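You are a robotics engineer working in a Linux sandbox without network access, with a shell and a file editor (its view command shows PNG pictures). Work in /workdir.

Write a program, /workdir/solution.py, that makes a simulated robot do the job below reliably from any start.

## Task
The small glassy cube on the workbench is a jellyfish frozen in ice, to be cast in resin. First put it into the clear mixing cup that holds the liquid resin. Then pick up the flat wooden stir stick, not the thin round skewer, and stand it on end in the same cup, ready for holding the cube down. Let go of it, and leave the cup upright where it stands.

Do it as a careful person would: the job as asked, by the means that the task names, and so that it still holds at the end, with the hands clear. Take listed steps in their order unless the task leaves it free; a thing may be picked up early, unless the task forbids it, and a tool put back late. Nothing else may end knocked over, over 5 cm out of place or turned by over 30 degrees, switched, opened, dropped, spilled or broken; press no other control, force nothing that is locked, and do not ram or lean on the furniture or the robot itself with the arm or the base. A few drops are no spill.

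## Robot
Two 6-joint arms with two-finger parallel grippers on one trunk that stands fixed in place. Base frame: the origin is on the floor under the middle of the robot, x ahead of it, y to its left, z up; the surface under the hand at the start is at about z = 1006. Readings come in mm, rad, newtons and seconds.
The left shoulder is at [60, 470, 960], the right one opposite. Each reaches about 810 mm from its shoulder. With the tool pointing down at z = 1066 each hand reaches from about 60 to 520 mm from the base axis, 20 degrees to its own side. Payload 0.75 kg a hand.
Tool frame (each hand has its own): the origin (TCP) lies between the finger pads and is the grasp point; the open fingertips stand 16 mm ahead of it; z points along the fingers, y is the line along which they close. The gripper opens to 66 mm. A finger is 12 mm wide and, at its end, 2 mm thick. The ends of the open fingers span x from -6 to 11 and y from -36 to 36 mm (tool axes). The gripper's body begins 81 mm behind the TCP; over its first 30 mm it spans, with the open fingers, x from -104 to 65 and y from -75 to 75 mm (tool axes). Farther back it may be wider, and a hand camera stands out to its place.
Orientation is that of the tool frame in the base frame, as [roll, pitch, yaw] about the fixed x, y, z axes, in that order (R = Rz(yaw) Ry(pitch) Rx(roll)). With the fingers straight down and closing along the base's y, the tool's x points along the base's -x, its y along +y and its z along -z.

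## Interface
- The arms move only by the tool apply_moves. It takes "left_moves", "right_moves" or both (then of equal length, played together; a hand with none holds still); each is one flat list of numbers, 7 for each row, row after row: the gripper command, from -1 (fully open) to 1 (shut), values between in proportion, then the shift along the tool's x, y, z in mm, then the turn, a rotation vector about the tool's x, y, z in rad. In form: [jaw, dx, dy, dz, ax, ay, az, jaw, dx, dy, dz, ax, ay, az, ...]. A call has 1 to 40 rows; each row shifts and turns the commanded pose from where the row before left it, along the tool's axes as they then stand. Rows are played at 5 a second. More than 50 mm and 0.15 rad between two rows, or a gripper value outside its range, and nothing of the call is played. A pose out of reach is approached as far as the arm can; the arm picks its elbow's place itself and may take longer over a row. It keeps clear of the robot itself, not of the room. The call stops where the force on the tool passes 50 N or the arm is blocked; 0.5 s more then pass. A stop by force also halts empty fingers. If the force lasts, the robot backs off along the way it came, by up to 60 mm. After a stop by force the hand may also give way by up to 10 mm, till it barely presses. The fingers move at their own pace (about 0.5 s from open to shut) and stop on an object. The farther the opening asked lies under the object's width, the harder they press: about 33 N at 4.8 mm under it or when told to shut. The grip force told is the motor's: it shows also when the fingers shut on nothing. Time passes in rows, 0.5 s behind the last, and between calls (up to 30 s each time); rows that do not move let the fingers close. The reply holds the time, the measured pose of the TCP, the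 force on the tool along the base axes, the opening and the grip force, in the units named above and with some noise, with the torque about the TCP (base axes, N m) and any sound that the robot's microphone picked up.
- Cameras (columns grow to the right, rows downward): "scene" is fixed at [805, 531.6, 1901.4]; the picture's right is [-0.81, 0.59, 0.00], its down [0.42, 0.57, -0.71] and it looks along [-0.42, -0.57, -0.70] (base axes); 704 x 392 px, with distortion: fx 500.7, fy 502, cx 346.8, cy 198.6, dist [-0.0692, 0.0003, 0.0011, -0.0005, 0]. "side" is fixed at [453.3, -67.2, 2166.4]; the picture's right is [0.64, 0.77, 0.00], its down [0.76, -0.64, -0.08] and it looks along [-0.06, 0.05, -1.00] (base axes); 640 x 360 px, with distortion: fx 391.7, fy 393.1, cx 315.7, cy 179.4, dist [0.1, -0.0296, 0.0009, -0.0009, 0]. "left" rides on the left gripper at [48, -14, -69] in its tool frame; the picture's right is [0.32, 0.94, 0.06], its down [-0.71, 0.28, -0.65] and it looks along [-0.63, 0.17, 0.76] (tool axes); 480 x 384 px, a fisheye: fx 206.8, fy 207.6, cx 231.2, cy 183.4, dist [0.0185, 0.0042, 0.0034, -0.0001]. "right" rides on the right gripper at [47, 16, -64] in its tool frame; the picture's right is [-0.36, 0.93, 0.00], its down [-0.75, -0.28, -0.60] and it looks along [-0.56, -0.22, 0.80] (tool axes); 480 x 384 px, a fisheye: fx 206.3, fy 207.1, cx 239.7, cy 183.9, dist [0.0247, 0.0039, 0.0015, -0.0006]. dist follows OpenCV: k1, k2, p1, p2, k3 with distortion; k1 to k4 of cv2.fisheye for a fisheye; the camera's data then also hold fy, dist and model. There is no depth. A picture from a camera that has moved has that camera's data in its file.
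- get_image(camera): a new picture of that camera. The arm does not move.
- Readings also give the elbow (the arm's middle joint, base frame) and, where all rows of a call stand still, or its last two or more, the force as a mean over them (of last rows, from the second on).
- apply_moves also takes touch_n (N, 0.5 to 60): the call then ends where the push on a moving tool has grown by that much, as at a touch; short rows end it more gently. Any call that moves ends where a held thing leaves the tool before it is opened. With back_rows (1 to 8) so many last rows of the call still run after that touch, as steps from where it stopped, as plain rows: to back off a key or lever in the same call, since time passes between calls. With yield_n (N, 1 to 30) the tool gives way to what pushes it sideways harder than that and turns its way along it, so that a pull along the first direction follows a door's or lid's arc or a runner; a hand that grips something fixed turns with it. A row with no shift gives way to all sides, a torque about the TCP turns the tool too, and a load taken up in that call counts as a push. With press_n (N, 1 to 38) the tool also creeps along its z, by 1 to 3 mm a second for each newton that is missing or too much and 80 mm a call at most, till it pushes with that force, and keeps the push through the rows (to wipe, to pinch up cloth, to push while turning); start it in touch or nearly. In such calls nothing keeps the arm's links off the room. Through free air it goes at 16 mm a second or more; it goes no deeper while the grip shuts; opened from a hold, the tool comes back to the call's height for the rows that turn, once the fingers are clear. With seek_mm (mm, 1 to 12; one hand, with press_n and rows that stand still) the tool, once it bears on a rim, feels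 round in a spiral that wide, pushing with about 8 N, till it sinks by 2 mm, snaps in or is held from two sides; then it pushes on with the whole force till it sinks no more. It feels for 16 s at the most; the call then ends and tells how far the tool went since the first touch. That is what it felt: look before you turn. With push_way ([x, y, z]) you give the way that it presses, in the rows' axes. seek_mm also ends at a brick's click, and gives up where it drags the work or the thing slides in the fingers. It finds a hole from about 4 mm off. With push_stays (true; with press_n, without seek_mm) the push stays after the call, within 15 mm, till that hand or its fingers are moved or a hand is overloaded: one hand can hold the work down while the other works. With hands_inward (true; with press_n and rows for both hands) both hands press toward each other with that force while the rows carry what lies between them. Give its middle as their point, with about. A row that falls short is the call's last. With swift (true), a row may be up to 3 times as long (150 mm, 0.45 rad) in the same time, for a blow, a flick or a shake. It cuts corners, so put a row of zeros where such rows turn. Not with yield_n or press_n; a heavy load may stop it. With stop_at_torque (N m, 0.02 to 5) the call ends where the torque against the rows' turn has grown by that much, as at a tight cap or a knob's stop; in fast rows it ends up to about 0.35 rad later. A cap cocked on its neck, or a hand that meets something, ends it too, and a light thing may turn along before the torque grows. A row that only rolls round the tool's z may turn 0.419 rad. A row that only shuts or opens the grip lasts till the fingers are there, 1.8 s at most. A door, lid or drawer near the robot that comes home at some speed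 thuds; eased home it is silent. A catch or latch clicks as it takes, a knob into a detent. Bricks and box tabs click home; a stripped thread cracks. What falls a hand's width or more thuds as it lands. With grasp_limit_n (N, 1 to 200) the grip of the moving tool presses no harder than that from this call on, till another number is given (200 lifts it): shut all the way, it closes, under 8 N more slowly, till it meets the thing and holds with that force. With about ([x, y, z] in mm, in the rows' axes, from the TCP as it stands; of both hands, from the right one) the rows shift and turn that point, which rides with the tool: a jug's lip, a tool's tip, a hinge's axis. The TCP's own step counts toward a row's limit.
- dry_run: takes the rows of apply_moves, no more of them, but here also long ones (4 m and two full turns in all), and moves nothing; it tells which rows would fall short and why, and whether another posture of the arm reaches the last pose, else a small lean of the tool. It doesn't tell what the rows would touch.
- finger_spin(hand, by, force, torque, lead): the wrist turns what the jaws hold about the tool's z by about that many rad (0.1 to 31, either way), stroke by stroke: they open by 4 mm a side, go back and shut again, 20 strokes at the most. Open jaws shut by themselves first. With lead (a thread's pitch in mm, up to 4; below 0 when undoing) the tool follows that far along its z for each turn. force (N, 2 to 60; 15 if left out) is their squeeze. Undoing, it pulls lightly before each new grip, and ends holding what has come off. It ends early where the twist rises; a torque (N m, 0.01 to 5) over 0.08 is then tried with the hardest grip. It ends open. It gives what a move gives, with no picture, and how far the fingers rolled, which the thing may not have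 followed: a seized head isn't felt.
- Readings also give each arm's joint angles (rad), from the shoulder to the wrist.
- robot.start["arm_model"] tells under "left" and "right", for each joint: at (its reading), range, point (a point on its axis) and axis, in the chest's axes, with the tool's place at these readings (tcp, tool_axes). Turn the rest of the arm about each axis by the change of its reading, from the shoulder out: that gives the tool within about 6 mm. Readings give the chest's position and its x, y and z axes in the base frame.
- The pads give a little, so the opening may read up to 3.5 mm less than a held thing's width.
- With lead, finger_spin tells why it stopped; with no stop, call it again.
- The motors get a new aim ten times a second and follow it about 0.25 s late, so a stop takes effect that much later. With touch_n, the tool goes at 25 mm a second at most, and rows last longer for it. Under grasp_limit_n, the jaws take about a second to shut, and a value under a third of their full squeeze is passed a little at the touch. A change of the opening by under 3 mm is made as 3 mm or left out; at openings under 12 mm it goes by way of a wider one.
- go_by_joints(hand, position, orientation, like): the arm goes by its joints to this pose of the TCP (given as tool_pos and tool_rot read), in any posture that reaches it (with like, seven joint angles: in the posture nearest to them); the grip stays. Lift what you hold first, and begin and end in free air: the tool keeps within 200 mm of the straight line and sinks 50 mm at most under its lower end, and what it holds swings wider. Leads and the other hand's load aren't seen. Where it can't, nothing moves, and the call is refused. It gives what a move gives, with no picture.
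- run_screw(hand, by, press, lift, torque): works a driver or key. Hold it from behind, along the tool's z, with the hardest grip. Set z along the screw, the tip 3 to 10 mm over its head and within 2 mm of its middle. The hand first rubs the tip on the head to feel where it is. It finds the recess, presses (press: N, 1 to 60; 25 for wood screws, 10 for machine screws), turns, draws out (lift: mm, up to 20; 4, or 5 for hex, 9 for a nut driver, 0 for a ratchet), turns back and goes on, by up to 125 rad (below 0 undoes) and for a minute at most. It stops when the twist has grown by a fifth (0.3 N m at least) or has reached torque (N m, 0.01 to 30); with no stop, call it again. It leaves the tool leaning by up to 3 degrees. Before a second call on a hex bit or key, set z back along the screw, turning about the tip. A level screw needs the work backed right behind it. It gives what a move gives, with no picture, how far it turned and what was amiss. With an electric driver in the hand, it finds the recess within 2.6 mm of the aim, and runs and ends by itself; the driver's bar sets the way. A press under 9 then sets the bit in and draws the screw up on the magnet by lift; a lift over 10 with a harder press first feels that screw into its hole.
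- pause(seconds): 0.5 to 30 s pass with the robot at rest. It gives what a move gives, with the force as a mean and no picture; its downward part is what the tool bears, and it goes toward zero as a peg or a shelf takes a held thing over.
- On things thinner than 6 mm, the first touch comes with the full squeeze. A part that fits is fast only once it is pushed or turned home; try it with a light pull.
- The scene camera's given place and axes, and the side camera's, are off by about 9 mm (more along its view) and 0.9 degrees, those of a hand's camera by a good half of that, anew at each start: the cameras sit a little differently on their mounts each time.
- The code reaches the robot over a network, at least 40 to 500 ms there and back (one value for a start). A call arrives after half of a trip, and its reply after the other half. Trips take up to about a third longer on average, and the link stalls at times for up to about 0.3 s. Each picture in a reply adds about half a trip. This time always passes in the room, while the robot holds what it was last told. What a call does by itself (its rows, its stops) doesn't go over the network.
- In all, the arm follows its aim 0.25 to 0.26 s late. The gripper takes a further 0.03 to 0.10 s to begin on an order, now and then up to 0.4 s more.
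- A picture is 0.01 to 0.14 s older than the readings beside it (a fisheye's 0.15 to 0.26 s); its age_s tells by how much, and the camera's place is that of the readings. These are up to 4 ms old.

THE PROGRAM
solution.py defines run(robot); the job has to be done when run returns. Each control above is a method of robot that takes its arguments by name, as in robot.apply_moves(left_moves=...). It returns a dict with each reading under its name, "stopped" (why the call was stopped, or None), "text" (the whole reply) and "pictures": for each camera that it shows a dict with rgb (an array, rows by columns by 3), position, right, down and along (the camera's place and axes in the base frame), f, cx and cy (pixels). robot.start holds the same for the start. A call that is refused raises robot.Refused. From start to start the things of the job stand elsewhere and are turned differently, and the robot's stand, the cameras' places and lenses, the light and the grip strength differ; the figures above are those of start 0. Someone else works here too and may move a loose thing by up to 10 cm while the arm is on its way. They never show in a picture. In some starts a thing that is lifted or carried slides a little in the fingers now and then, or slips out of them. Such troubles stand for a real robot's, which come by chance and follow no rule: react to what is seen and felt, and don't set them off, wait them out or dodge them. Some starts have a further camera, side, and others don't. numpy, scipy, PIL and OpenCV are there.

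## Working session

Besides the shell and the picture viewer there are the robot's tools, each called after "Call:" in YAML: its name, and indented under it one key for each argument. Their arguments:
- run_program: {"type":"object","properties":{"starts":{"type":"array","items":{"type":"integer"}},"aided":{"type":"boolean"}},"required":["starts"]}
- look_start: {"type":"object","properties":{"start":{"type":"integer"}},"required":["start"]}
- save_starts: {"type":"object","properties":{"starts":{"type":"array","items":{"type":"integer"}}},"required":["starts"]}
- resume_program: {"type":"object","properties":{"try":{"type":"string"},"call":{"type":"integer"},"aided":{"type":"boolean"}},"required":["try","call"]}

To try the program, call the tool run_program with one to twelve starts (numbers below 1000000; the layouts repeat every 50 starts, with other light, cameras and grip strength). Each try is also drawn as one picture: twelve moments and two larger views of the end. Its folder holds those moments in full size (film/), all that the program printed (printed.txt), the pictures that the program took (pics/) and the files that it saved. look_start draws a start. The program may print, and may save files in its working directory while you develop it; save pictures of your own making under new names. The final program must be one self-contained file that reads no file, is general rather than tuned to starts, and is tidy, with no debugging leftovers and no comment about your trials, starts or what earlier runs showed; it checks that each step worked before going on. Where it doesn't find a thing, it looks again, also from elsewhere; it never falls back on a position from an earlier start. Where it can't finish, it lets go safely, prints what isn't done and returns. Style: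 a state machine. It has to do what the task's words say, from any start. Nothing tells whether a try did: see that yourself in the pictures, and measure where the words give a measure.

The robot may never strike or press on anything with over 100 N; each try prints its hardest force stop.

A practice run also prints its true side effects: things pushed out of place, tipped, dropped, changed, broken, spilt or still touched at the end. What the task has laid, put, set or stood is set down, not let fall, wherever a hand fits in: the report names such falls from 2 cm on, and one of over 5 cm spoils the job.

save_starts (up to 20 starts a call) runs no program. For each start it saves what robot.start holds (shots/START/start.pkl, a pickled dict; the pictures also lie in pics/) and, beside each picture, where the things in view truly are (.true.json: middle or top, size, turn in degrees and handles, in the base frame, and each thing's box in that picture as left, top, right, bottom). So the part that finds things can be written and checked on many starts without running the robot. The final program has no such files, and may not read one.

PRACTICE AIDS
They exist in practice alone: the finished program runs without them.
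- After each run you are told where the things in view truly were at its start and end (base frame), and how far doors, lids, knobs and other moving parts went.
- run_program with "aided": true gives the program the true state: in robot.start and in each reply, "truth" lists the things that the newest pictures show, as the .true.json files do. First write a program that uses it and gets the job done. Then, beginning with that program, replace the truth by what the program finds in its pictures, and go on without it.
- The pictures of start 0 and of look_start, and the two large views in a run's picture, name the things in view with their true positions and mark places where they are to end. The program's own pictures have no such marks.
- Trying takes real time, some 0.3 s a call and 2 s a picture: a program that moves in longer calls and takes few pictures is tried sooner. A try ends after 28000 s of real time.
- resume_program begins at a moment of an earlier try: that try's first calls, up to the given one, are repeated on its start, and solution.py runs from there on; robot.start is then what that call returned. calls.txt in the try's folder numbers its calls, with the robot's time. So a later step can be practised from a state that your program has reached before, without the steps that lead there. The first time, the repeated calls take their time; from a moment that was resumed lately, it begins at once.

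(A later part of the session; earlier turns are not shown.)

```bash
cd /workdir; cat > summ.py <<'E'
import json,glob,pickle,os,numpy as np
for s in sorted(int(x) for x in os.listdir('shots')):
    T={}
    for f in glob.glob(f'shots/{s}/pics/*.true.json'):
        cam=f.split('_')[-1].split('.')[0]
        for t in json.load(open(f))['things']:
            d=T.setdefault(t['name'],dict(t,cams=''))
            if 'box' in t: d['cams']+={'scene':'S','side':'D','left':'l','right':'r'}[cam]
    st=pickle.load(open(f'shots/{s}/start.pkl','rb'))
    print(s, list(st['pictures']), st['pictures']['scene']['position'], st['pictures']['scene']['rgb'].shape,st['pictures']['scene']['f'], st['left_tool_pos'], st['right_tool_pos'],st['chest position'])
    for n in ['jellyfish ice cube','mixing cup','stir stick','stick tin']:
        if n in T:
            t=T[n];print('    ',n,t['centre'],t['size'],t['yaw'],t['tilt'],t['foot_top_z'],t['cams'])
        else: print('    ',n,'MISSING')
E
python3 summ.py; python3 -c "
import pickle
s=pickle.load(open('shots/0/start.pkl','rb'))
for k,v in s.items():
    if k!='pictures': print(k,v)
print({k:v for k,v in s['pictures']['left'].items() if k!='rgb'})"; which gcc g++ cc; python3 -c "import torch"; python3 -c "import sklearn"; python3 -c "import numba"; python3 --version; ls $(python3 -c "import numpy,os;print(os.path.dirname(os.path.dirname(numpy.__file__)))")
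```

```text
0 ['scene', 'right', 'left', 'side'] [ 805.   531.6 1901.4] (392, 704, 3) 500.7 [300.2, 469.8, 1157.0] [300.1, -470.1, 1157.6] [-0.0, 0.0, 960.0]
     jellyfish ice cube [408.0, 140.0, 1026.0] [48.0, 48.0, 40.0] -10.0 0 [1006.0, 1046.0] DSl
     mixing cup [580.0, 105.0, 1072.0] [101.0, 99.0, 132.0] 33.0 0 [1006.0, 1138.0] DS
     stir stick [590.0, -217.0, 1008.0] [209.0, 23.0, 4.0] -98.0 0 [1006.0, 1010.0] DS
     stick tin [536.0, -208.0, 1063.0] [79.0, 79.0, 115.0] -116.0 0 [1006.0, 1121.0] DSr
1 ['scene', 'right', 'left', 'side'] [ 946.8  524.  1698.9] (392, 704, 3) 505.7 [300.5, 469.7, 1157.5] [300.3, -470.1, 1157.0] [0.1, -0.1, 960.1]
     jellyfish ice cube [440.0, 158.0, 931.0] [43.0, 43.0, 36.0] -31.0 0 [914.0, 949.0] DSl
     mixing cup [604.0, -2.0, 973.0] [90.0, 89.0, 118.0] 135.0 0 [914.0, 1032.0] DSr
     stir stick [600.0, -241.0, 915.0] [187.0, 21.0, 3.0] -108.0 0 [914.0, 917.0] DS
     stick tin [547.0, -227.0, 965.0] [71.0, 71.0, 103.0] -79.0 0 [914.0, 1017.0] DS
2 ['scene', 'right', 'left', 'side'] [1422.2  -52.9 1598.6] (392, 704, 3) 515.9 [266.6, 116.1, 1124.5] [269.2, -108.1, 1125.2] [-0.0, 0.2, 960.0]
     jellyfish ice cube [455.0, 163.0, 839.0] [43.0, 43.0, 36.0] 94.0 0 [821.0, 856.0] DSl
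     mixing cup [569.0, 64.0, 880.0] [90.0, 89.0, 119.0] 73.0 0 [821.0, 939.0] DSrl
     stir stick [542.0, -205.0, 822.0] [188.0, 21.0, 3.0] -101.0 0 [821.0, 824.0] DSrl
     stick tin [493.0, -190.0, 872.0] [71.0, 71.0, 103.0] -65.0 0 [821.0, 924.0] DSrl
3 ['scene', 'right', 'left', 'side'] [ 290.6 -622.1 1916.8] (392, 704, 3) 407.3 [299.9, 469.8, 1157.8] [300.0, -470.1, 1157.4] [-0.1, -0.1, 960.1]
     jellyfish ice cube [550.0, 49.0, 1006.0] [47.0, 47.0, 39.0] 40.0 0 [987.0, 1026.0] DS
     mixing cup [491.0, -140.0, 1051.0] [99.0, 97.0, 130.0] -99.0 0 [987.0, 1116.0] DSr
     stir stick [475.0, -298.0, 988.0] [205.0, 23.0, 4.0] -97.0 0 [987.0, 990.0] DSr
     stick tin [424.0, -297.0, 1043.0] [78.0, 78.0, 113.0] -90.0 0 [987.0, 1100.0] DSr
4 ['scene', 'right', 'left', 'side'] [ 681.3  228.  1748.2] (392, 704, 3) 515.9 [260.4, 129.0, 1192.4] [300.4, -469.7, 1157.8] [-0.2, 0.1, 960.0]
     jellyfish ice cube [348.0, 191.0, 893.0] [48.0, 48.0, 40.0] 43.0 0 [874.0, 913.0] DSl
     mixing cup [457.0, 103.0, 939.0] [101.0, 99.0, 132.0] -100.0 0 [874.0, 1005.0] DSrl
     stir stick [450.0, -95.0, 875.0] [209.0, 23.0, 4.0] -107.0 0 [874.0, 877.0] DSrl
     stick tin [382.0, -87.0, 931.0] [79.0, 79.0, 115.0] -92.0 0 [874.0, 989.0] DSrl
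5 ['scene', 'right', 'left', 'side'] [ 238.1 -574.4 1839.5] (392, 704, 3) 510.8 [299.9, 469.7, 1158.0] [299.8, -470.2, 1157.4] [-0.1, 0.2, 959.9]
     jellyfish ice cube [410.0, 192.0, 929.0] [44.0, 44.0, 37.0] 47.0 0 [911.0, 947.0] DSl
     mixing cup [550.0, 116.0, 971.0] [92.0, 91.0, 121.0] 47.0 0 [911.0, 1032.0] DSrl
     stir stick [496.0, -158.0, 912.0] [192.0, 21.0, 3.0] -178.0 0 [911.0, 914.0] DSr
     stick tin MISSING
6 ['scene', 'right', 'left', 'side'] [1375.   289.5 2128.3] (392, 704, 3) 505.7 [300.1, 469.9, 1157.9] [300.5, -470.1, 1157.5] [-0.1, -0.0, 960.1]
     jellyfish ice cube [376.0, -123.0, 1036.0] [48.0, 48.0, 40.0] 129.0 0 [1017.0, 1056.0] DSr
     mixing cup [628.0, -209.0, 1083.0] [101.0, 99.0, 132.0] 84.0 0 [1017.0, 1148.0] DSr
     stir stick [456.0, -433.0, 1018.0] [209.0, 23.0, 4.0] -98.0 0 [1017.0, 1020.0] DSr
     stick tin [401.0, -413.0, 1074.0] [79.0, 79.0, 115.0] -80.0 0 [1017.0, 1132.0] DSr
7 ['scene', 'right', 'left', 'side'] [1071.  -220.4 1674.9] (392, 704, 3) 499.6 [300.0, 469.6, 1157.7] [300.0, -470.2, 1157.9] [0.0, -0.1, 960.0]
     jellyfish ice cube [378.0, 176.0, 1000.0] [48.0, 48.0, 40.0] 122.0 0 [980.0, 1020.0] DSl
     mixing cup [441.0, -11.0, 1046.0] [101.0, 99.0, 132.0] -88.0 0 [980.0, 1112.0] DSrl
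     stir stick [466.0, -204.0, 982.0] [209.0, 23.0, 4.0] -86.0 0 [980.0, 984.0] DS
     stick tin [402.0, -211.0, 1038.0] [79.0, 79.0, 115.0] -107.0 0 [980.0, 1095.0] DSr
8 ['scene', 'right', 'left', 'side'] [ 838.6 -463.1 1617.7] (392, 704, 3) 441.1 [257.8, 133.4, 1178.5] [272.3, -101.2, 1177.4] [0.1, -0.2, 960.0]
     jellyfish ice cube [370.0, 171.0, 881.0] [48.0, 48.0, 39.0] 117.0 0 [861.0, 900.0] DSrl
     mixing cup [582.0, 24.0, 926.0] [100.0, 98.0, 131.0] -124.0 0 [861.0, 992.0] DSrl
     stir stick [481.0, -211.0, 863.0] [207.0, 23.0, 4.0] -97.0 0 [861.0, 864.0] DSrl
     stick tin [425.0, -191.0, 918.0] [79.0, 79.0, 114.0] -55.0 0 [861.0, 975.0] DSrl
9 ['scene', 'right', 'left', 'side'] [ 825.3  693.6 1730.3] (392, 704, 3) 510.8 [300.2, 470.3, 1157.9] [280.1, -411.7, 1229.1] [0.1, -0.0, 959.9]
     jellyfish ice cube [397.0, -201.0, 929.0] [48.0, 48.0, 40.0] 114.0 0 [909.0, 948.0] DSr
     mixing cup [716.0, -385.0, 975.0] [101.0, 99.0, 132.0] -175.0 0 [909.0, 1041.0] DSr
     stir stick [430.0, -589.0, 911.0] [209.0, 23.0, 4.0] 84.0 0 [909.0, 912.0] DSr
     stick tin [516.0, -608.0, 966.0] [79.0, 79.0, 115.0] -51.0 0 [909.0, 1024.0] DSr
10 ['scene', 'right', 'left', 'side'] [1055.4 -166.7 1676.3] (392, 704, 3) 506.0 [299.9, 470.4, 1157.3] [300.0, -470.9, 1157.5] [0.3, 0.1, 959.9]
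     jellyfish ice cube [421.0, 173.0, 932.0] [48.0, 48.0, 40.0] -122.0 0 [912.0, 952.0] DSl
     mixing cup [437.0, -1.0, 978.0] [101.0, 99.0, 132.0] -71.0 0 [912.0, 1044.0] DSrl
     stir stick [451.0, -190.0, 914.0] [209.0, 23.0, 4.0] -101.0 0 [912.0, 916.0] DSrl
     stick tin [383.0, -189.0, 970.0] [79.0, 79.0, 115.0] -53.0 0 [912.0, 1027.0] DSrl
11 ['scene', 'right', 'left', 'side'] [ 755.5 -492.1 1605.5] (392, 704, 3) 429.8 [300.3, 469.5, 1167.8] [283.4, -212.1, 1171.4] [-0.0, -0.1, 960.0]
     jellyfish ice cube [322.0, 111.0, 884.0] [43.0, 43.0, 35.0] -41.0 0 [867.0, 902.0] DSrl
     mixing cup [357.0, -72.0, 925.0] [89.0, 88.0, 117.0] -73.0 0 [867.0, 984.0] DSrl
     stir stick [344.0, -248.0, 868.0] [186.0, 20.0, 3.0] -93.0 0 [867.0, 870.0] DSr
     stick tin [296.0, -238.0, 918.0] [71.0, 71.0, 102.0] -148.0 0 [867.0, 969.0] DSr
12 ['scene', 'right', 'left', 'side'] [ 877.8 -265.9 1718.5] (392, 704, 3) 432.3 [273.1, 99.2, 1119.7] [263.0, -123.8, 1148.8] [0.0, 0.0, 960.0]
     jellyfish ice cube [504.0, 199.0, 833.0] [43.0, 43.0, 36.0] -123.0 0 [815.0, 851.0] DSrl
     mixing cup [564.0, -66.0, 874.0] [90.0, 89.0, 118.0] -16.0 0 [815.0, 934.0] DSrl
     stir stick [583.0, -241.0, 817.0] [187.0, 21.0, 3.0] -96.0 0 [815.0, 819.0] DSrl
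     stick tin [526.0, -251.0, 867.0] [71.0, 71.0, 103.0] -69.0 0 [815.0, 918.0] DSrl
13 ['scene', 'right', 'left', 'side'] [1005.2 -225.4 1735.6] (392, 704, 3) 508.8 [292.2, 201.5, 1196.7] [300.5, -469.8, 1157.7] [-0.0, 0.0, 960.0]
     jellyfish ice cube [388.0, 229.0, 898.0] [48.0, 48.0, 40.0] -148.0 0 [879.0, 918.0] DSl
     mixing cup [623.0, 85.0, 945.0] [101.0, 99.0, 132.0] -43.0 0 [879.0, 1010.0] DS
     stir stick [500.0, -130.0, 880.0] [209.0, 23.0, 4.0] -93.0 0 [879.0, 882.0] DSrl
     stick tin [440.0, -146.0, 936.0] [79.0, 79.0, 115.0] -62.0 0 [879.0, 994.0] DSrl
14 ['scene', 'right', 'left', 'side'] [ 789.1  635.7 1681. ] (392, 704, 3) 510.8 [300.4, 470.7, 1156.8] [300.2, -469.7, 1157.1] [-0.1, 0.0, 959.9]
     jellyfish ice cube [358.0, 274.0, 931.0] [47.0, 47.0, 39.0] 176.0 0 [911.0, 950.0] DSl
     mixing cup [641.0, 74.0, 976.0] [99.0, 97.0, 130.0] -113.0 0 [911.0, 1041.0] DS
     stir stick [547.0, -93.0, 913.0] [206.0, 23.0, 4.0] -99.0 0 [911.0, 915.0] DSl
     stick tin MISSING
15 ['scene', 'right', 'left', 'side'] [ 740.1 -461.5 1606.6] (392, 704, 3) 421.3 [287.4, 44.5, 1122.7] [284.1, -212.7, 1161.9] [-0.1, 0.0, 960.0]
     jellyfish ice cube [432.0, 138.0, 834.0] [45.0, 45.0, 37.0] 144.0 0 [816.0, 853.0] DSrl
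     mixing cup [368.0, -76.0, 877.0] [93.0, 92.0, 123.0] -87.0 0 [816.0, 938.0] DSrl
     stir stick [372.0, -267.0, 818.0] [194.0, 21.0, 3.0] -110.0 0 [816.0, 819.0] DSrl
     stick tin [320.0, -247.0, 869.0] [74.0, 74.0, 107.0] -88.0 0 [816.0, 923.0] DSrl
16 ['scene', 'right', 'left', 'side'] [ 924.7 -467.2 1828. ] (392, 704, 3) 454.3 [299.9, 470.6, 1157.3] [300.4, -470.2, 1158.0] [0.1, 0.1, 959.9]
     jellyfish ice cube [434.0, 33.0, 984.0] [48.0, 48.0, 40.0] 130.0 0 [964.0, 1004.0] DSrl
     mixing cup [586.0, 53.0, 1030.0] [101.0, 99.0, 132.0] 57.0 0 [964.0, 1096.0] DSrl
     stir stick [548.0, -199.0, 966.0] [209.0, 23.0, 4.0] -101.0 0 [964.0, 968.0] DSl
     stick tin [487.0, -203.0, 1022.0] [79.0, 79.0, 115.0] -109.0 0 [964.0, 1079.0] DSr
17 ['scene', 'right', 'left', 'side'] [ 823.7 -326.  1673.6] (392, 704, 3) 426.0 [282.0, 71.4, 1136.9] [256.5, -135.3, 1138.2] [0.0, -0.1, 960.0]
     jellyfish ice cube [482.0, 95.0, 851.0] [43.0, 43.0, 36.0] -168.0 0 [833.0, 869.0] DSl
     mixing cup [672.0, -71.0, 892.0] [90.0, 89.0, 119.0] -62.0 0 [833.0, 952.0] DSrl
     stir stick [439.0, -208.0, 834.0] [188.0, 21.0, 3.0] -82.0 0 [833.0, 836.0] DSrl
     stick tin [515.0, -249.0, 885.0] [72.0, 72.0, 103.0] -80.0 0 [833.0, 936.0] DSr
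18 ['scene', 'right', 'left', 'side'] [ 621.5  711.9 1406.2] (392, 704, 3) 492.5 [274.7, 224.1, 1134.4] [287.1, -47.2, 1109.7] [0.0, -0.1, 960.1]
     jellyfish ice cube [352.0, 265.0, 824.0] [43.0, 43.0, 36.0] -26.0 0 [806.0, 841.0] DSrl
     mixing cup [587.0, 107.0, 865.0] [90.0, 89.0, 119.0] 25.0 0 [806.0, 924.0] DSrl
     stir stick [521.0, -87.0, 807.0] [188.0, 21.0, 3.0] -87.0 0 [806.0, 809.0] DSr
     stick tin [465.0, -90.0, 857.0] [71.0, 71.0, 103.0] -68.0 0 [806.0, 909.0] DSrl
19 ['scene', 'right', 'left', 'side'] [ 202.8  603.6 1831.7] (392, 704, 3) 495.8 [300.3, 470.0, 1157.4] [300.1, -469.9, 1157.5] [-0.0, -0.2, 960.0]
     jellyfish ice cube [454.0, 130.0, 929.0] [44.0, 44.0, 36.0] 53.0 0 [911.0, 947.0] DSl
     mixing cup [590.0, 34.0, 971.0] [92.0, 90.0, 120.0] -17.0 0 [911.0, 1031.0] DSr
     stir stick [613.0, -164.0, 913.0] [191.0, 21.0, 3.0] -98.0 0 [911.0, 914.0] DSl
     stick tin [565.0, -171.0, 963.0] [73.0, 73.0, 105.0] -105.0 0 [911.0, 1016.0] DSl
20 ['scene', 'right', 'left', 'side'] [ 878.1 -156.3 1758.4] (392, 704, 3) 458.7 [300.5, 470.6, 1187.0] [254.9, -138.2, 1192.0] [-0.2, -0.1, 959.9]
     jellyfish ice cube [306.0, 9.0, 905.0] [43.0, 43.0, 36.0] -165.0 0 [887.0, 923.0] DSrl
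     mixing cup [445.0, -33.0, 947.0] [91.0, 89.0, 119.0] -72.0 0 [887.0, 1006.0] DSrl
     stir stick [442.0, -203.0, 889.0] [188.0, 21.0, 3.0] -89.0 0 [887.0, 891.0] DSrl
     stick tin [382.0, -206.0, 939.0] [72.0, 72.0, 104.0] -91.0 0 [887.0, 991.0] DSrl
21 ['scene', 'right', 'left', 'side'] [ 456.4 -601.3 1861.7] (392, 704, 3) 411.6 [300.2, 470.4, 1157.3] [300.1, -469.9, 1157.1] [-0.2, 0.0, 959.8]
     jellyfish ice cube [507.0, 171.0, 924.0] [48.0, 48.0, 39.0] 67.0 0 [904.0, 944.0] DSl
     mixing cup [613.0, 19.0, 970.0] [100.0, 98.0, 131.0] 70.0 0 [904.0, 1035.0] DSr
     stir stick [605.0, -231.0, 906.0] [208.0, 23.0, 4.0] -107.0 0 [904.0, 908.0] DS
     stick tin [548.0, -242.0, 961.0] [79.0, 79.0, 114.0] -32.0 0 [904.0, 1018.0] DS
22 ['scene', 'right', 'left', 'side'] [ 798.4  653.  1574.3] (392, 704, 3) 503.6 [264.8, 234.5, 1222.5] [299.9, -469.5, 1157.5] [0.0, 0.1, 960.0]
     jellyfish ice cube [488.0, 272.0, 924.0] [47.0, 47.0, 39.0] -139.0 0 [905.0, 944.0] DSl
     mixing cup [692.0, 178.0, 970.0] [99.0, 97.0, 130.0] 33.0 0 [905.0, 1035.0] DSl
     stir stick [485.0, 48.0, 907.0] [206.0, 23.0, 4.0] -6.0 0 [905.0, 908.0] DSrl
     stick tin MISSING
23 ['scene', 'right', 'left', 'side'] [1163.5  883.1 1768.6] (392, 704, 3) 495.8 [299.9, 470.0, 1157.6] [300.1, -469.6, 1157.5] [-0.0, -0.1, 960.2]
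     jellyfish ice cube [549.0, 120.0, 937.0] [48.0, 48.0, 40.0] 94.0 0 [917.0, 956.0] DS
     mixing cup [623.0, -113.0, 983.0] [101.0, 99.0, 132.0] 76.0 0 [917.0, 1049.0] DSr
     stir stick [453.0, -281.0, 919.0] [209.0, 23.0, 4.0] -108.0 0 [917.0, 920.0] DSl
     stick tin [395.0, -276.0, 974.0] [79.0, 79.0, 115.0] -77.0 0 [917.0, 1032.0] DSr
24 ['scene', 'right', 'left', 'side'] [ 850.2   92.9 1861.2] (392, 704, 3) 495.8 [300.0, 469.6, 1157.3] [299.8, -469.9, 1157.6] [0.1, 0.0, 960.0]
     jellyfish ice cube [401.0, 171.0, 935.0] [48.0, 48.0, 40.0] -114.0 0 [915.0, 955.0] DSl
     mixing cup [395.0, -97.0, 981.0] [101.0, 99.0, 132.0] -99.0 0 [915.0, 1047.0] DSr
     stir stick [403.0, -273.0, 917.0] [209.0, 23.0, 4.0] -94.0 0 [915.0, 919.0] DSr
     stick tin [342.0, -292.0, 973.0] [79.0, 79.0, 115.0] -110.0 0 [915.0, 1030.0] DSr
25 ['scene', 'right', 'left', 'side'] [1161.7 -497.3 1658.2] (392, 704, 3) 510.8 [275.7, 92.1, 1113.6] [297.1, -194.1, 1138.0] [0.0, -0.2, 960.0]
     jellyfish ice cube [342.0, 50.0, 826.0] [43.0, 43.0, 36.0] 21.0 0 [808.0, 844.0] DSrl
     mixing cup [541.0, -33.0, 868.0] [91.0, 90.0, 119.0] 178.0 0 [808.0, 927.0] DSrl
     stir stick [438.0, -207.0, 810.0] [189.0, 21.0, 3.0] -98.0 0 [808.0, 811.0] DSrl
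     stick tin [386.0, -208.0, 860.0] [72.0, 72.0, 104.0] -93.0 0 [808.0, 912.0] DSrl
26 ['scene', 'right', 'left', 'side'] [1099.1   45.2 1766.1] (392, 704, 3) 505.7 [300.0, 469.5, 1157.4] [299.6, -470.0, 1157.4] [-0.1, -0.1, 960.0]
     jellyfish ice cube [456.0, 171.0, 930.0] [44.0, 44.0, 37.0] -96.0 0 [911.0, 948.0] DSrl
     mixing cup [578.0, -57.0, 972.0] [93.0, 91.0, 122.0] 112.0 0 [911.0, 1033.0] DSl
     stir stick [459.0, -271.0, 913.0] [193.0, 21.0, 3.0] -105.0 0 [911.0, 915.0] DS
     stick tin [393.0, -264.0, 964.0] [73.0, 73.0, 106.0] -63.0 0 [911.0, 1017.0] DSr
27 ['scene', 'right', 'left', 'side'] [ 803.8  371.1 1532.4] (392, 704, 3) 486.0 [264.1, 119.5, 1127.3] [280.5, -76.3, 1127.2] [0.0, 0.1, 960.1]
     jellyfish ice cube [417.0, 136.0, 839.0] [44.0, 44.0, 36.0] -78.0 0 [821.0, 858.0] DSrl
     mixing cup [491.0, 70.0, 882.0] [92.0, 91.0, 121.0] -78.0 0 [821.0, 942.0] DSrl
     stir stick [513.0, -103.0, 823.0] [192.0, 21.0, 3.0] -87.0 0 [821.0, 824.0] DSr
     stick tin [466.0, -118.0, 874.0] [73.0, 73.0, 106.0] -108.0 0 [821.0, 927.0] DSrl
28 ['scene', 'right', 'left', 'side'] [ 794.1  440.8 1901.1] (392, 704, 3) 432.9 [299.8, 470.6, 1156.9] [300.4, -469.6, 1157.1] [-0.2, 0.2, 960.0]
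     jellyfish ice cube [616.0, 198.0, 904.0] [48.0, 48.0, 40.0] -55.0 0 [884.0, 924.0] DS
     mixing cup [681.0, 106.0, 950.0] [100.0, 99.0, 131.0] 87.0 0 [884.0, 1016.0] DSr
     stir stick [621.0, -147.0, 886.0] [208.0, 23.0, 4.0] -100.0 0 [884.0, 888.0] DSl
     stick tin MISSING
29 ['scene', 'right', 'left', 'side'] [1042.   401.3 1767.2] (392, 704, 3) 495.8 [300.5, 469.5, 1157.6] [290.9, -203.6, 1201.5] [0.1, 0.1, 960.0]
     jellyfish ice cube [471.0, 111.0, 911.0] [44.0, 44.0, 36.0] -38.0 0 [893.0, 930.0] DSrl
     mixing cup [636.0, -60.0, 954.0] [92.0, 91.0, 121.0] -170.0 0 [893.0, 1014.0] DSrl
     stir stick [489.0, -370.0, 895.0] [191.0, 21.0, 3.0] -28.0 0 [893.0, 897.0] DSr
     stick tin [518.0, -289.0, 946.0] [73.0, 73.0, 105.0] -97.0 0 [893.0, 998.0] DSr
30 ['scene', 'right', 'left', 'side'] [1388.2 -210.9 1856.1] (392, 704, 3) 510.8 [300.0, 469.8, 1157.3] [300.3, -470.2, 1157.6] [-0.0, -0.1, 960.2]
     jellyfish ice cube [558.0, -275.0, 1042.0] [48.0, 48.0, 40.0] 96.0 0 [1022.0, 1062.0] DS
     mixing cup [687.0, -372.0, 1088.0] [101.0, 99.0, 132.0] -86.0 0 [1022.0, 1154.0] DSr
     stir stick [600.0, -572.0, 1024.0] [209.0, 23.0, 4.0] -93.0 0 [1022.0, 1026.0] DSr
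     stick tin [544.0, -578.0, 1080.0] [79.0, 79.0, 115.0] -55.0 0 [1022.0, 1137.0] DSr
31 ['scene', 'right', 'left', 'side'] [1166.  -213.7 1756.9] (392, 704, 3) 510.8 [300.6, 469.9, 1157.7] [300.3, -470.5, 1157.6] [-0.2, 0.0, 960.0]
     jellyfish ice cube [548.0, 264.0, 927.0] [48.0, 48.0, 40.0] 104.0 0 [907.0, 947.0] DSr
     mixing cup [629.0, 106.0, 973.0] [101.0, 99.0, 132.0] 35.0 0 [907.0, 1039.0] DSr
     stir stick [612.0, -126.0, 909.0] [209.0, 23.0, 4.0] -92.0 0 [907.0, 911.0] DSl
     stick tin MISSING
32 ['scene', 'right', 'left', 'side'] [1319.5  323.5 1952.9] (392, 704, 3) 500.7 [143.3, 719.5, 1154.9] [300.2, -469.4, 1157.5] [0.0, -0.0, 960.2]
     jellyfish ice cube [457.0, 578.0, 1031.0] [48.0, 48.0, 40.0] 179.0 0 [1011.0, 1051.0] DSl
     mixing cup [689.0, 417.0, 1077.0] [101.0, 99.0, 132.0] -142.0 0 [1011.0, 1143.0] DS
     stir stick [653.0, 194.0, 1013.0] [209.0, 23.0, 4.0] -89.0 0 [1011.0, 1015.0] DSl
     stick tin MISSING
33 ['scene', 'right', 'left', 'side'] [ 962.9  316.8 1604.6] (392, 704, 3) 495.8 [300.6, 470.4, 1192.4] [261.0, -128.4, 1196.0] [0.0, 0.0, 959.8]
     jellyfish ice cube [299.0, 271.0, 899.0] [47.0, 47.0, 39.0] 116.0 0 [880.0, 919.0] DSrl
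     mixing cup [338.0, -27.0, 945.0] [99.0, 98.0, 130.0] -82.0 0 [880.0, 1010.0] DSrl
     stir stick [325.0, -220.0, 881.0] [206.0, 23.0, 4.0] -111.0 0 [880.0, 883.0] DSrl
     stick tin [274.0, -213.0, 936.0] [78.0, 78.0, 113.0] -76.0 0 [880.0, 993.0] DSrl
34 ['scene', 'right', 'left', 'side'] [1209.7    6.1 1896.3] (392, 704, 3) 486.0 [300.2, 469.5, 1157.1] [300.0, -469.9, 1157.3] [-0.2, -0.1, 960.2]
     jellyfish ice cube [455.0, -66.0, 1006.0] [48.0, 48.0, 40.0] 44.0 0 [986.0, 1026.0] DSrl
     mixing cup [645.0, -174.0, 1052.0] [101.0, 99.0, 132.0] 21.0 0 [986.0, 1118.0] DSl
     stir stick [629.0, -413.0, 988.0] [209.0, 23.0, 4.0] -85.0 0 [986.0, 990.0] DSr
     stick tin [572.0, -406.0, 1044.0] [79.0, 79.0, 115.0] -81.0 0 [986.0, 1101.0] DSr
35 ['scene', 'right', 'left', 'side'] [ 787.   330.2 1622.3] (392, 704, 3) 486.0 [274.4, 95.5, 1119.7] [265.0, -118.4, 1119.8] [-0.1, 0.2, 960.0]
     jellyfish ice cube [422.0, 196.0, 834.0] [43.0, 43.0, 36.0] -111.0 0 [816.0, 852.0] DSrl
     mixing cup [551.0, -83.0, 875.0] [90.0, 89.0, 119.0] -151.0 0 [816.0, 935.0] DSrl
     stir stick [430.0, -229.0, 818.0] [188.0, 21.0, 3.0] -108.0 0 [816.0, 819.0] DSrl
     stick tin [377.0, -222.0, 868.0] [71.0, 71.0, 103.0] -118.0 0 [816.0, 920.0] DSrl
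36 ['scene', 'right', 'left', 'side'] [1085.9  -83.6 1772.5] (392, 704, 3) 495.8 [300.4, 470.4, 1157.9] [300.1, -470.3, 1157.7] [-0.2, 0.0, 959.9]
     jellyfish ice cube [425.0, 127.0, 916.0] [47.0, 47.0, 39.0] 79.0 0 [897.0, 936.0] DSrl
     mixing cup [631.0, 48.0, 961.0] [99.0, 97.0, 129.0] 179.0 0 [897.0, 1026.0] DSl
     stir stick [502.0, -166.0, 898.0] [205.0, 23.0, 4.0] -98.0 0 [897.0, 900.0] DSl
     stick tin [434.0, -166.0, 953.0] [78.0, 78.0, 113.0] -136.0 0 [897.0, 1009.0] DSrl
37 ['scene', 'right', 'left', 'side'] [ 355.7  686.6 1746. ] (392, 704, 3) 490.9 [300.2, 470.2, 1157.1] [300.2, -470.2, 1158.0] [0.2, -0.1, 960.0]
     jellyfish ice cube [322.0, 90.0, 918.0] [48.0, 48.0, 39.0] -123.0 0 [899.0, 938.0] DSl
     mixing cup [565.0, -8.0, 964.0] [99.0, 98.0, 130.0] 145.0 0 [899.0, 1029.0] DSrl
     stir stick [503.0, -229.0, 901.0] [207.0, 23.0, 4.0] -91.0 0 [899.0, 902.0] DSrl
     stick tin [442.0, -217.0, 956.0] [79.0, 79.0, 114.0] -76.0 0 [899.0, 1013.0] DSrl
38 ['scene', 'right', 'left', 'side'] [ 678.9 -500.2 1815.4] (392, 704, 3) 406.5 [300.8, 469.8, 1191.0] [251.3, -145.3, 1195.2] [-0.2, 0.1, 959.9]
     jellyfish ice cube [483.0, 133.0, 908.0] [43.0, 43.0, 36.0] -57.0 0 [890.0, 925.0] DSl
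     mixing cup [589.0, -64.0, 949.0] [90.0, 89.0, 118.0] 126.0 0 [890.0, 1008.0] DSrl
     stir stick [565.0, -259.0, 891.0] [188.0, 21.0, 3.0] -101.0 0 [890.0, 893.0] DSr
     stick tin [521.0, -243.0, 941.0] [71.0, 71.0, 103.0] -141.0 0 [890.0, 993.0] DSr
39 ['scene', 'right', 'left', 'side'] [ 840.5 -453.4 1611.8] (392, 704, 3) 383.1 [281.8, 69.0, 1099.0] [304.6, -181.5, 1135.8] [0.0, 0.1, 959.8]
     jellyfish ice cube [414.0, 1.0, 812.0] [43.0, 43.0, 36.0] -32.0 0 [794.0, 830.0] DSrl
     mixing cup [564.0, 31.0, 854.0] [91.0, 89.0, 119.0] -172.0 0 [794.0, 913.0] DSl
     stir stick [585.0, -223.0, 796.0] [189.0, 21.0, 3.0] -105.0 0 [794.0, 798.0] DSr
     stick tin [525.0, -223.0, 846.0] [72.0, 72.0, 104.0] -49.0 0 [794.0, 898.0] DSrl
stopped None
text t: 0.0
left_tool_pos: [300.2, 469.8, 1157.0]
left_tool_rot: [3.141, -0.009, 3.138]
left_wrist_force: [0.6, 0.0, -0.3]
left_moment: [0.0, -0.02, -0.04]
left_gripper_width: 66.0
left_finger_force: 0.2
left_joint angles: [0.0, -0.337, 0.0, 1.588, 0.0, 1.901, -0.003]
left_elbow: [17.0, 470.1, 1263.0]
right_tool_pos: [300.1, -470.1, 1157.6]
right_tool_rot: [-3.14, -0.009, -3.138]
right_wrist_force: [0.2, 0.5, -0.1]
right_moment: [-0.01, 0.04, 0.05]
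right_gripper_width: 66.0
right_finger_force: 0.1
right_joint angles: [0.002, -0.337, 0.0, 1.587, -0.002, 1.901, -0.003]
right_elbow: [17.2, -470.1, 1262.9]
chest position: [-0.0, 0.0, 960.0]
chest axes: [[1.0, 0.0, 0.0], [0.0, 1.0, 0.0], [0.0, 0.0, 1.0]]
t 0.0
left_tool_pos [300.2, 469.8, 1157.0]
left_tool_rot [3.141, -0.009, 3.138]
left_wrist_force [0.6, 0.0, -0.3]
left_moment [0.0, -0.02, -0.04]
left_gripper_width 66.0
left_finger_force 0.2
left_joint angles [0.0, -0.337, 0.0, 1.588, 0.0, 1.901, -0.003]
left_elbow [17.0, 470.1, 1263.0]
right_tool_pos [300.1, -470.1, 1157.6]
right_tool_rot [-3.14, -0.009, -3.138]
right_wrist_force [0.2, 0.5, -0.1]
right_moment [-0.01, 0.04, 0.05]
right_gripper_width 66.0
right_finger_force 0.1
right_joint angles [0.002, -0.337, 0.0, 1.587, -0.002, 1.901, -0.003]
right_elbow [17.2, -470.1, 1262.9]
chest position [-0.0, 0.0, 960.0]
chest axes [[1.0, 0.0, 0.0], [0.0, 1.0, 0.0], [0.0, 0.0, 1.0]]
arm_model {'left': {'at': [0.00017, -0.33632, 0.0, 1.58842, 0.00035, 1.89997, -0.00367], 'range': [[-3.05433, 3.05433], [-1.81514, 1.22173], [0.0, 0.0], [0.03491, 3.10669], [-3.05433, 3.05433], [-1.8326, 2.19911], [-3.05433, 3.05433]], 'point': [[60.0, 470.0, -48.0], [60.0, 470.0, 0.0], [60.0, 470.0, 0.0], [17.2, 470.0, 302.8], [207.1, 470.0, 365.5], [302.1, 470.0, 396.9], [301.0, 470.0, 292.1]], 'axis': [[0.0, 0.0, -1.0], [0.0001, 1.0, 0.0], [0.0, 0.0, 0.0], [0.0001, 1.0, 0.0], [-0.9496, 0.0001, -0.3135], [0.0002, 1.0, -0.0003], [0.0104, 0.0003, 0.9999]], 'slides': [False, False, False, False, False, False, False], 'tcp': [300.1, 469.9, 197.1], 'tool_axes': [[-1.0, 0.003, 0.0096], [0.003, 1.0, -0.0003], [-0.0096, -0.0003, -1.0]]}, 'right': {'at': [0.00105, -0.33685, 0.0, 1.58685, -0.0014, 1.90049, -0.00297], 'range': [[-3.05433, 3.05433], [-1.81514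, 1.22173], [0.0, 0.0], [0.03491, 3.10669], [-3.05433, 3.05433], [-1.8326, 2.19911], [-3.05433, 3.05433]], 'point': [[60.0, -470.0, -48.1], [60.0, -470.0, 0.0], [60.0, -470.0, 0.0], [17.1, -470.0, 302.8], [206.9, -469.9, 365.9], [301.8, -469.8, 397.4], [300.8, -469.9, 292.7]], 'axis': [[0.0, 0.0, 1.0], [-0.001, 1.0, 0.0], [0.0, 0.0, 0.0], [-0.001, 1.0, 0.0], [0.949, 0.0009, 0.3153], [-0.0005, 1.0, -0.0014], [-0.0089, -0.0014, -1.0]], 'slides': [False, False, False, False, False, False, False], 'tcp': [300.1, -470.0, 197.7], 'tool_axes': [[-1.0, -0.0026, 0.0082], [-0.0027, 1.0, -0.0013], [-0.0081, -0.0014, -1.0]]}}
{'position': array([ 252.2,  456. , 1227.5]), 'right': array([-0.3214,  0.9454, -0.0555]), 'down': array([0.7122, 0.2799, 0.6437]), 'along': array([ 0.6241,  0.1673, -0.7632]), 'f': 206.8, 'cx': 231.2, 'cy': 183.4, 'fy': 207.6, 'dist': array([ 0.0185,  0.0042,  0.0034, -0.0001]), 'model': 'fisheye', 'age_s': 0.255}
Python 3.13.15
OpenGL
PIL
__pycache__
absl
absl_py-2.2.2.dist-info
etils
etils-1.12.0.dist-info
fsspec
fsspec-2024.12.0.dist-info
glfw
glfw-2.10.0.dist-info
importlib_resources
importlib_resources-6.4.4.dist-info
mujoco
mujoco-3.10.0.dist-info
mujoco.libs
numpy
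numpy-2.3.5.dist-info
numpy.libs
pillow-12.3.0.dist-info
pillow.libs
pyopengl-3.1.10.dist-info
scipy
scipy-1.16.1.dist-info
scipy.libs
typing_extensions-4.15.0.dist-info
typing_extensions.py
zipp
zipp-3.21.0.dist-infowhich: no gcc in (/usr/local/sbin:/usr/local/bin:/usr/sbin:/usr/bin:/sbin:/bin)
which: no g++ in (/usr/local/sbin:/usr/local/bin:/usr/sbin:/usr/bin:/sbin:/bin)
which: no cc in (/usr/local/sbin:/usr/local/bin:/usr/sbin:/usr/bin:/sbin:/bin)
Traceback (most recent call last):
  File "<string>", line 1, in <module>
    import torch
ModuleNotFoundError: No module named 'torch'
Traceback (most recent call last):
  File "<string>", line 1, in <module>
    import sklearn
ModuleNotFoundError: No module named 'sklearn'
Traceback (most recent call last):
  File "<string>", line 1, in <module>
    import numba
ModuleNotFoundError: No module named 'numba'
```

```bash
cd /workdir; mkdir -p v; cat > mont.py <<'E'
import cv2,numpy as np,sys,pickle
def mont(ims,cols,labels=None):
    h=max(i.shape[0] for i in ims);w=max(i.shape[1] for i in ims)
    rows=(len(ims)+cols-1)//cols
    M=np.zeros((rows*h,cols*w,3),np.uint8)
    for k,i in enumerate(ims):
        if i.ndim==2: i=np.dstack([i]*3)
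        i=i.copy()
        if labels is not None: cv2.putText(i,str(labels[k]),(3,14),0,0.5,(0,255,255),1)
        M[k//cols*h:k//cols*h+i.shape[0],k%cols*w:k%cols*w+i.shape[1]]=i
    return M
if __name__=='__main__':
    for cam in ['scene','side']:
      for a in range(0,40,8):
        ims=[pickle.load(open(f'shots/{s}/start.pkl','rb'))['pictures'][cam]['rgb'][...,::-1] for s in range(a,a+8)]
        cv2.imwrite(f'v/{cam}{a}.png',mont(ims,2,list(range(a,a+8))))
E
python3 mont.py
```

```text
(no output)
```

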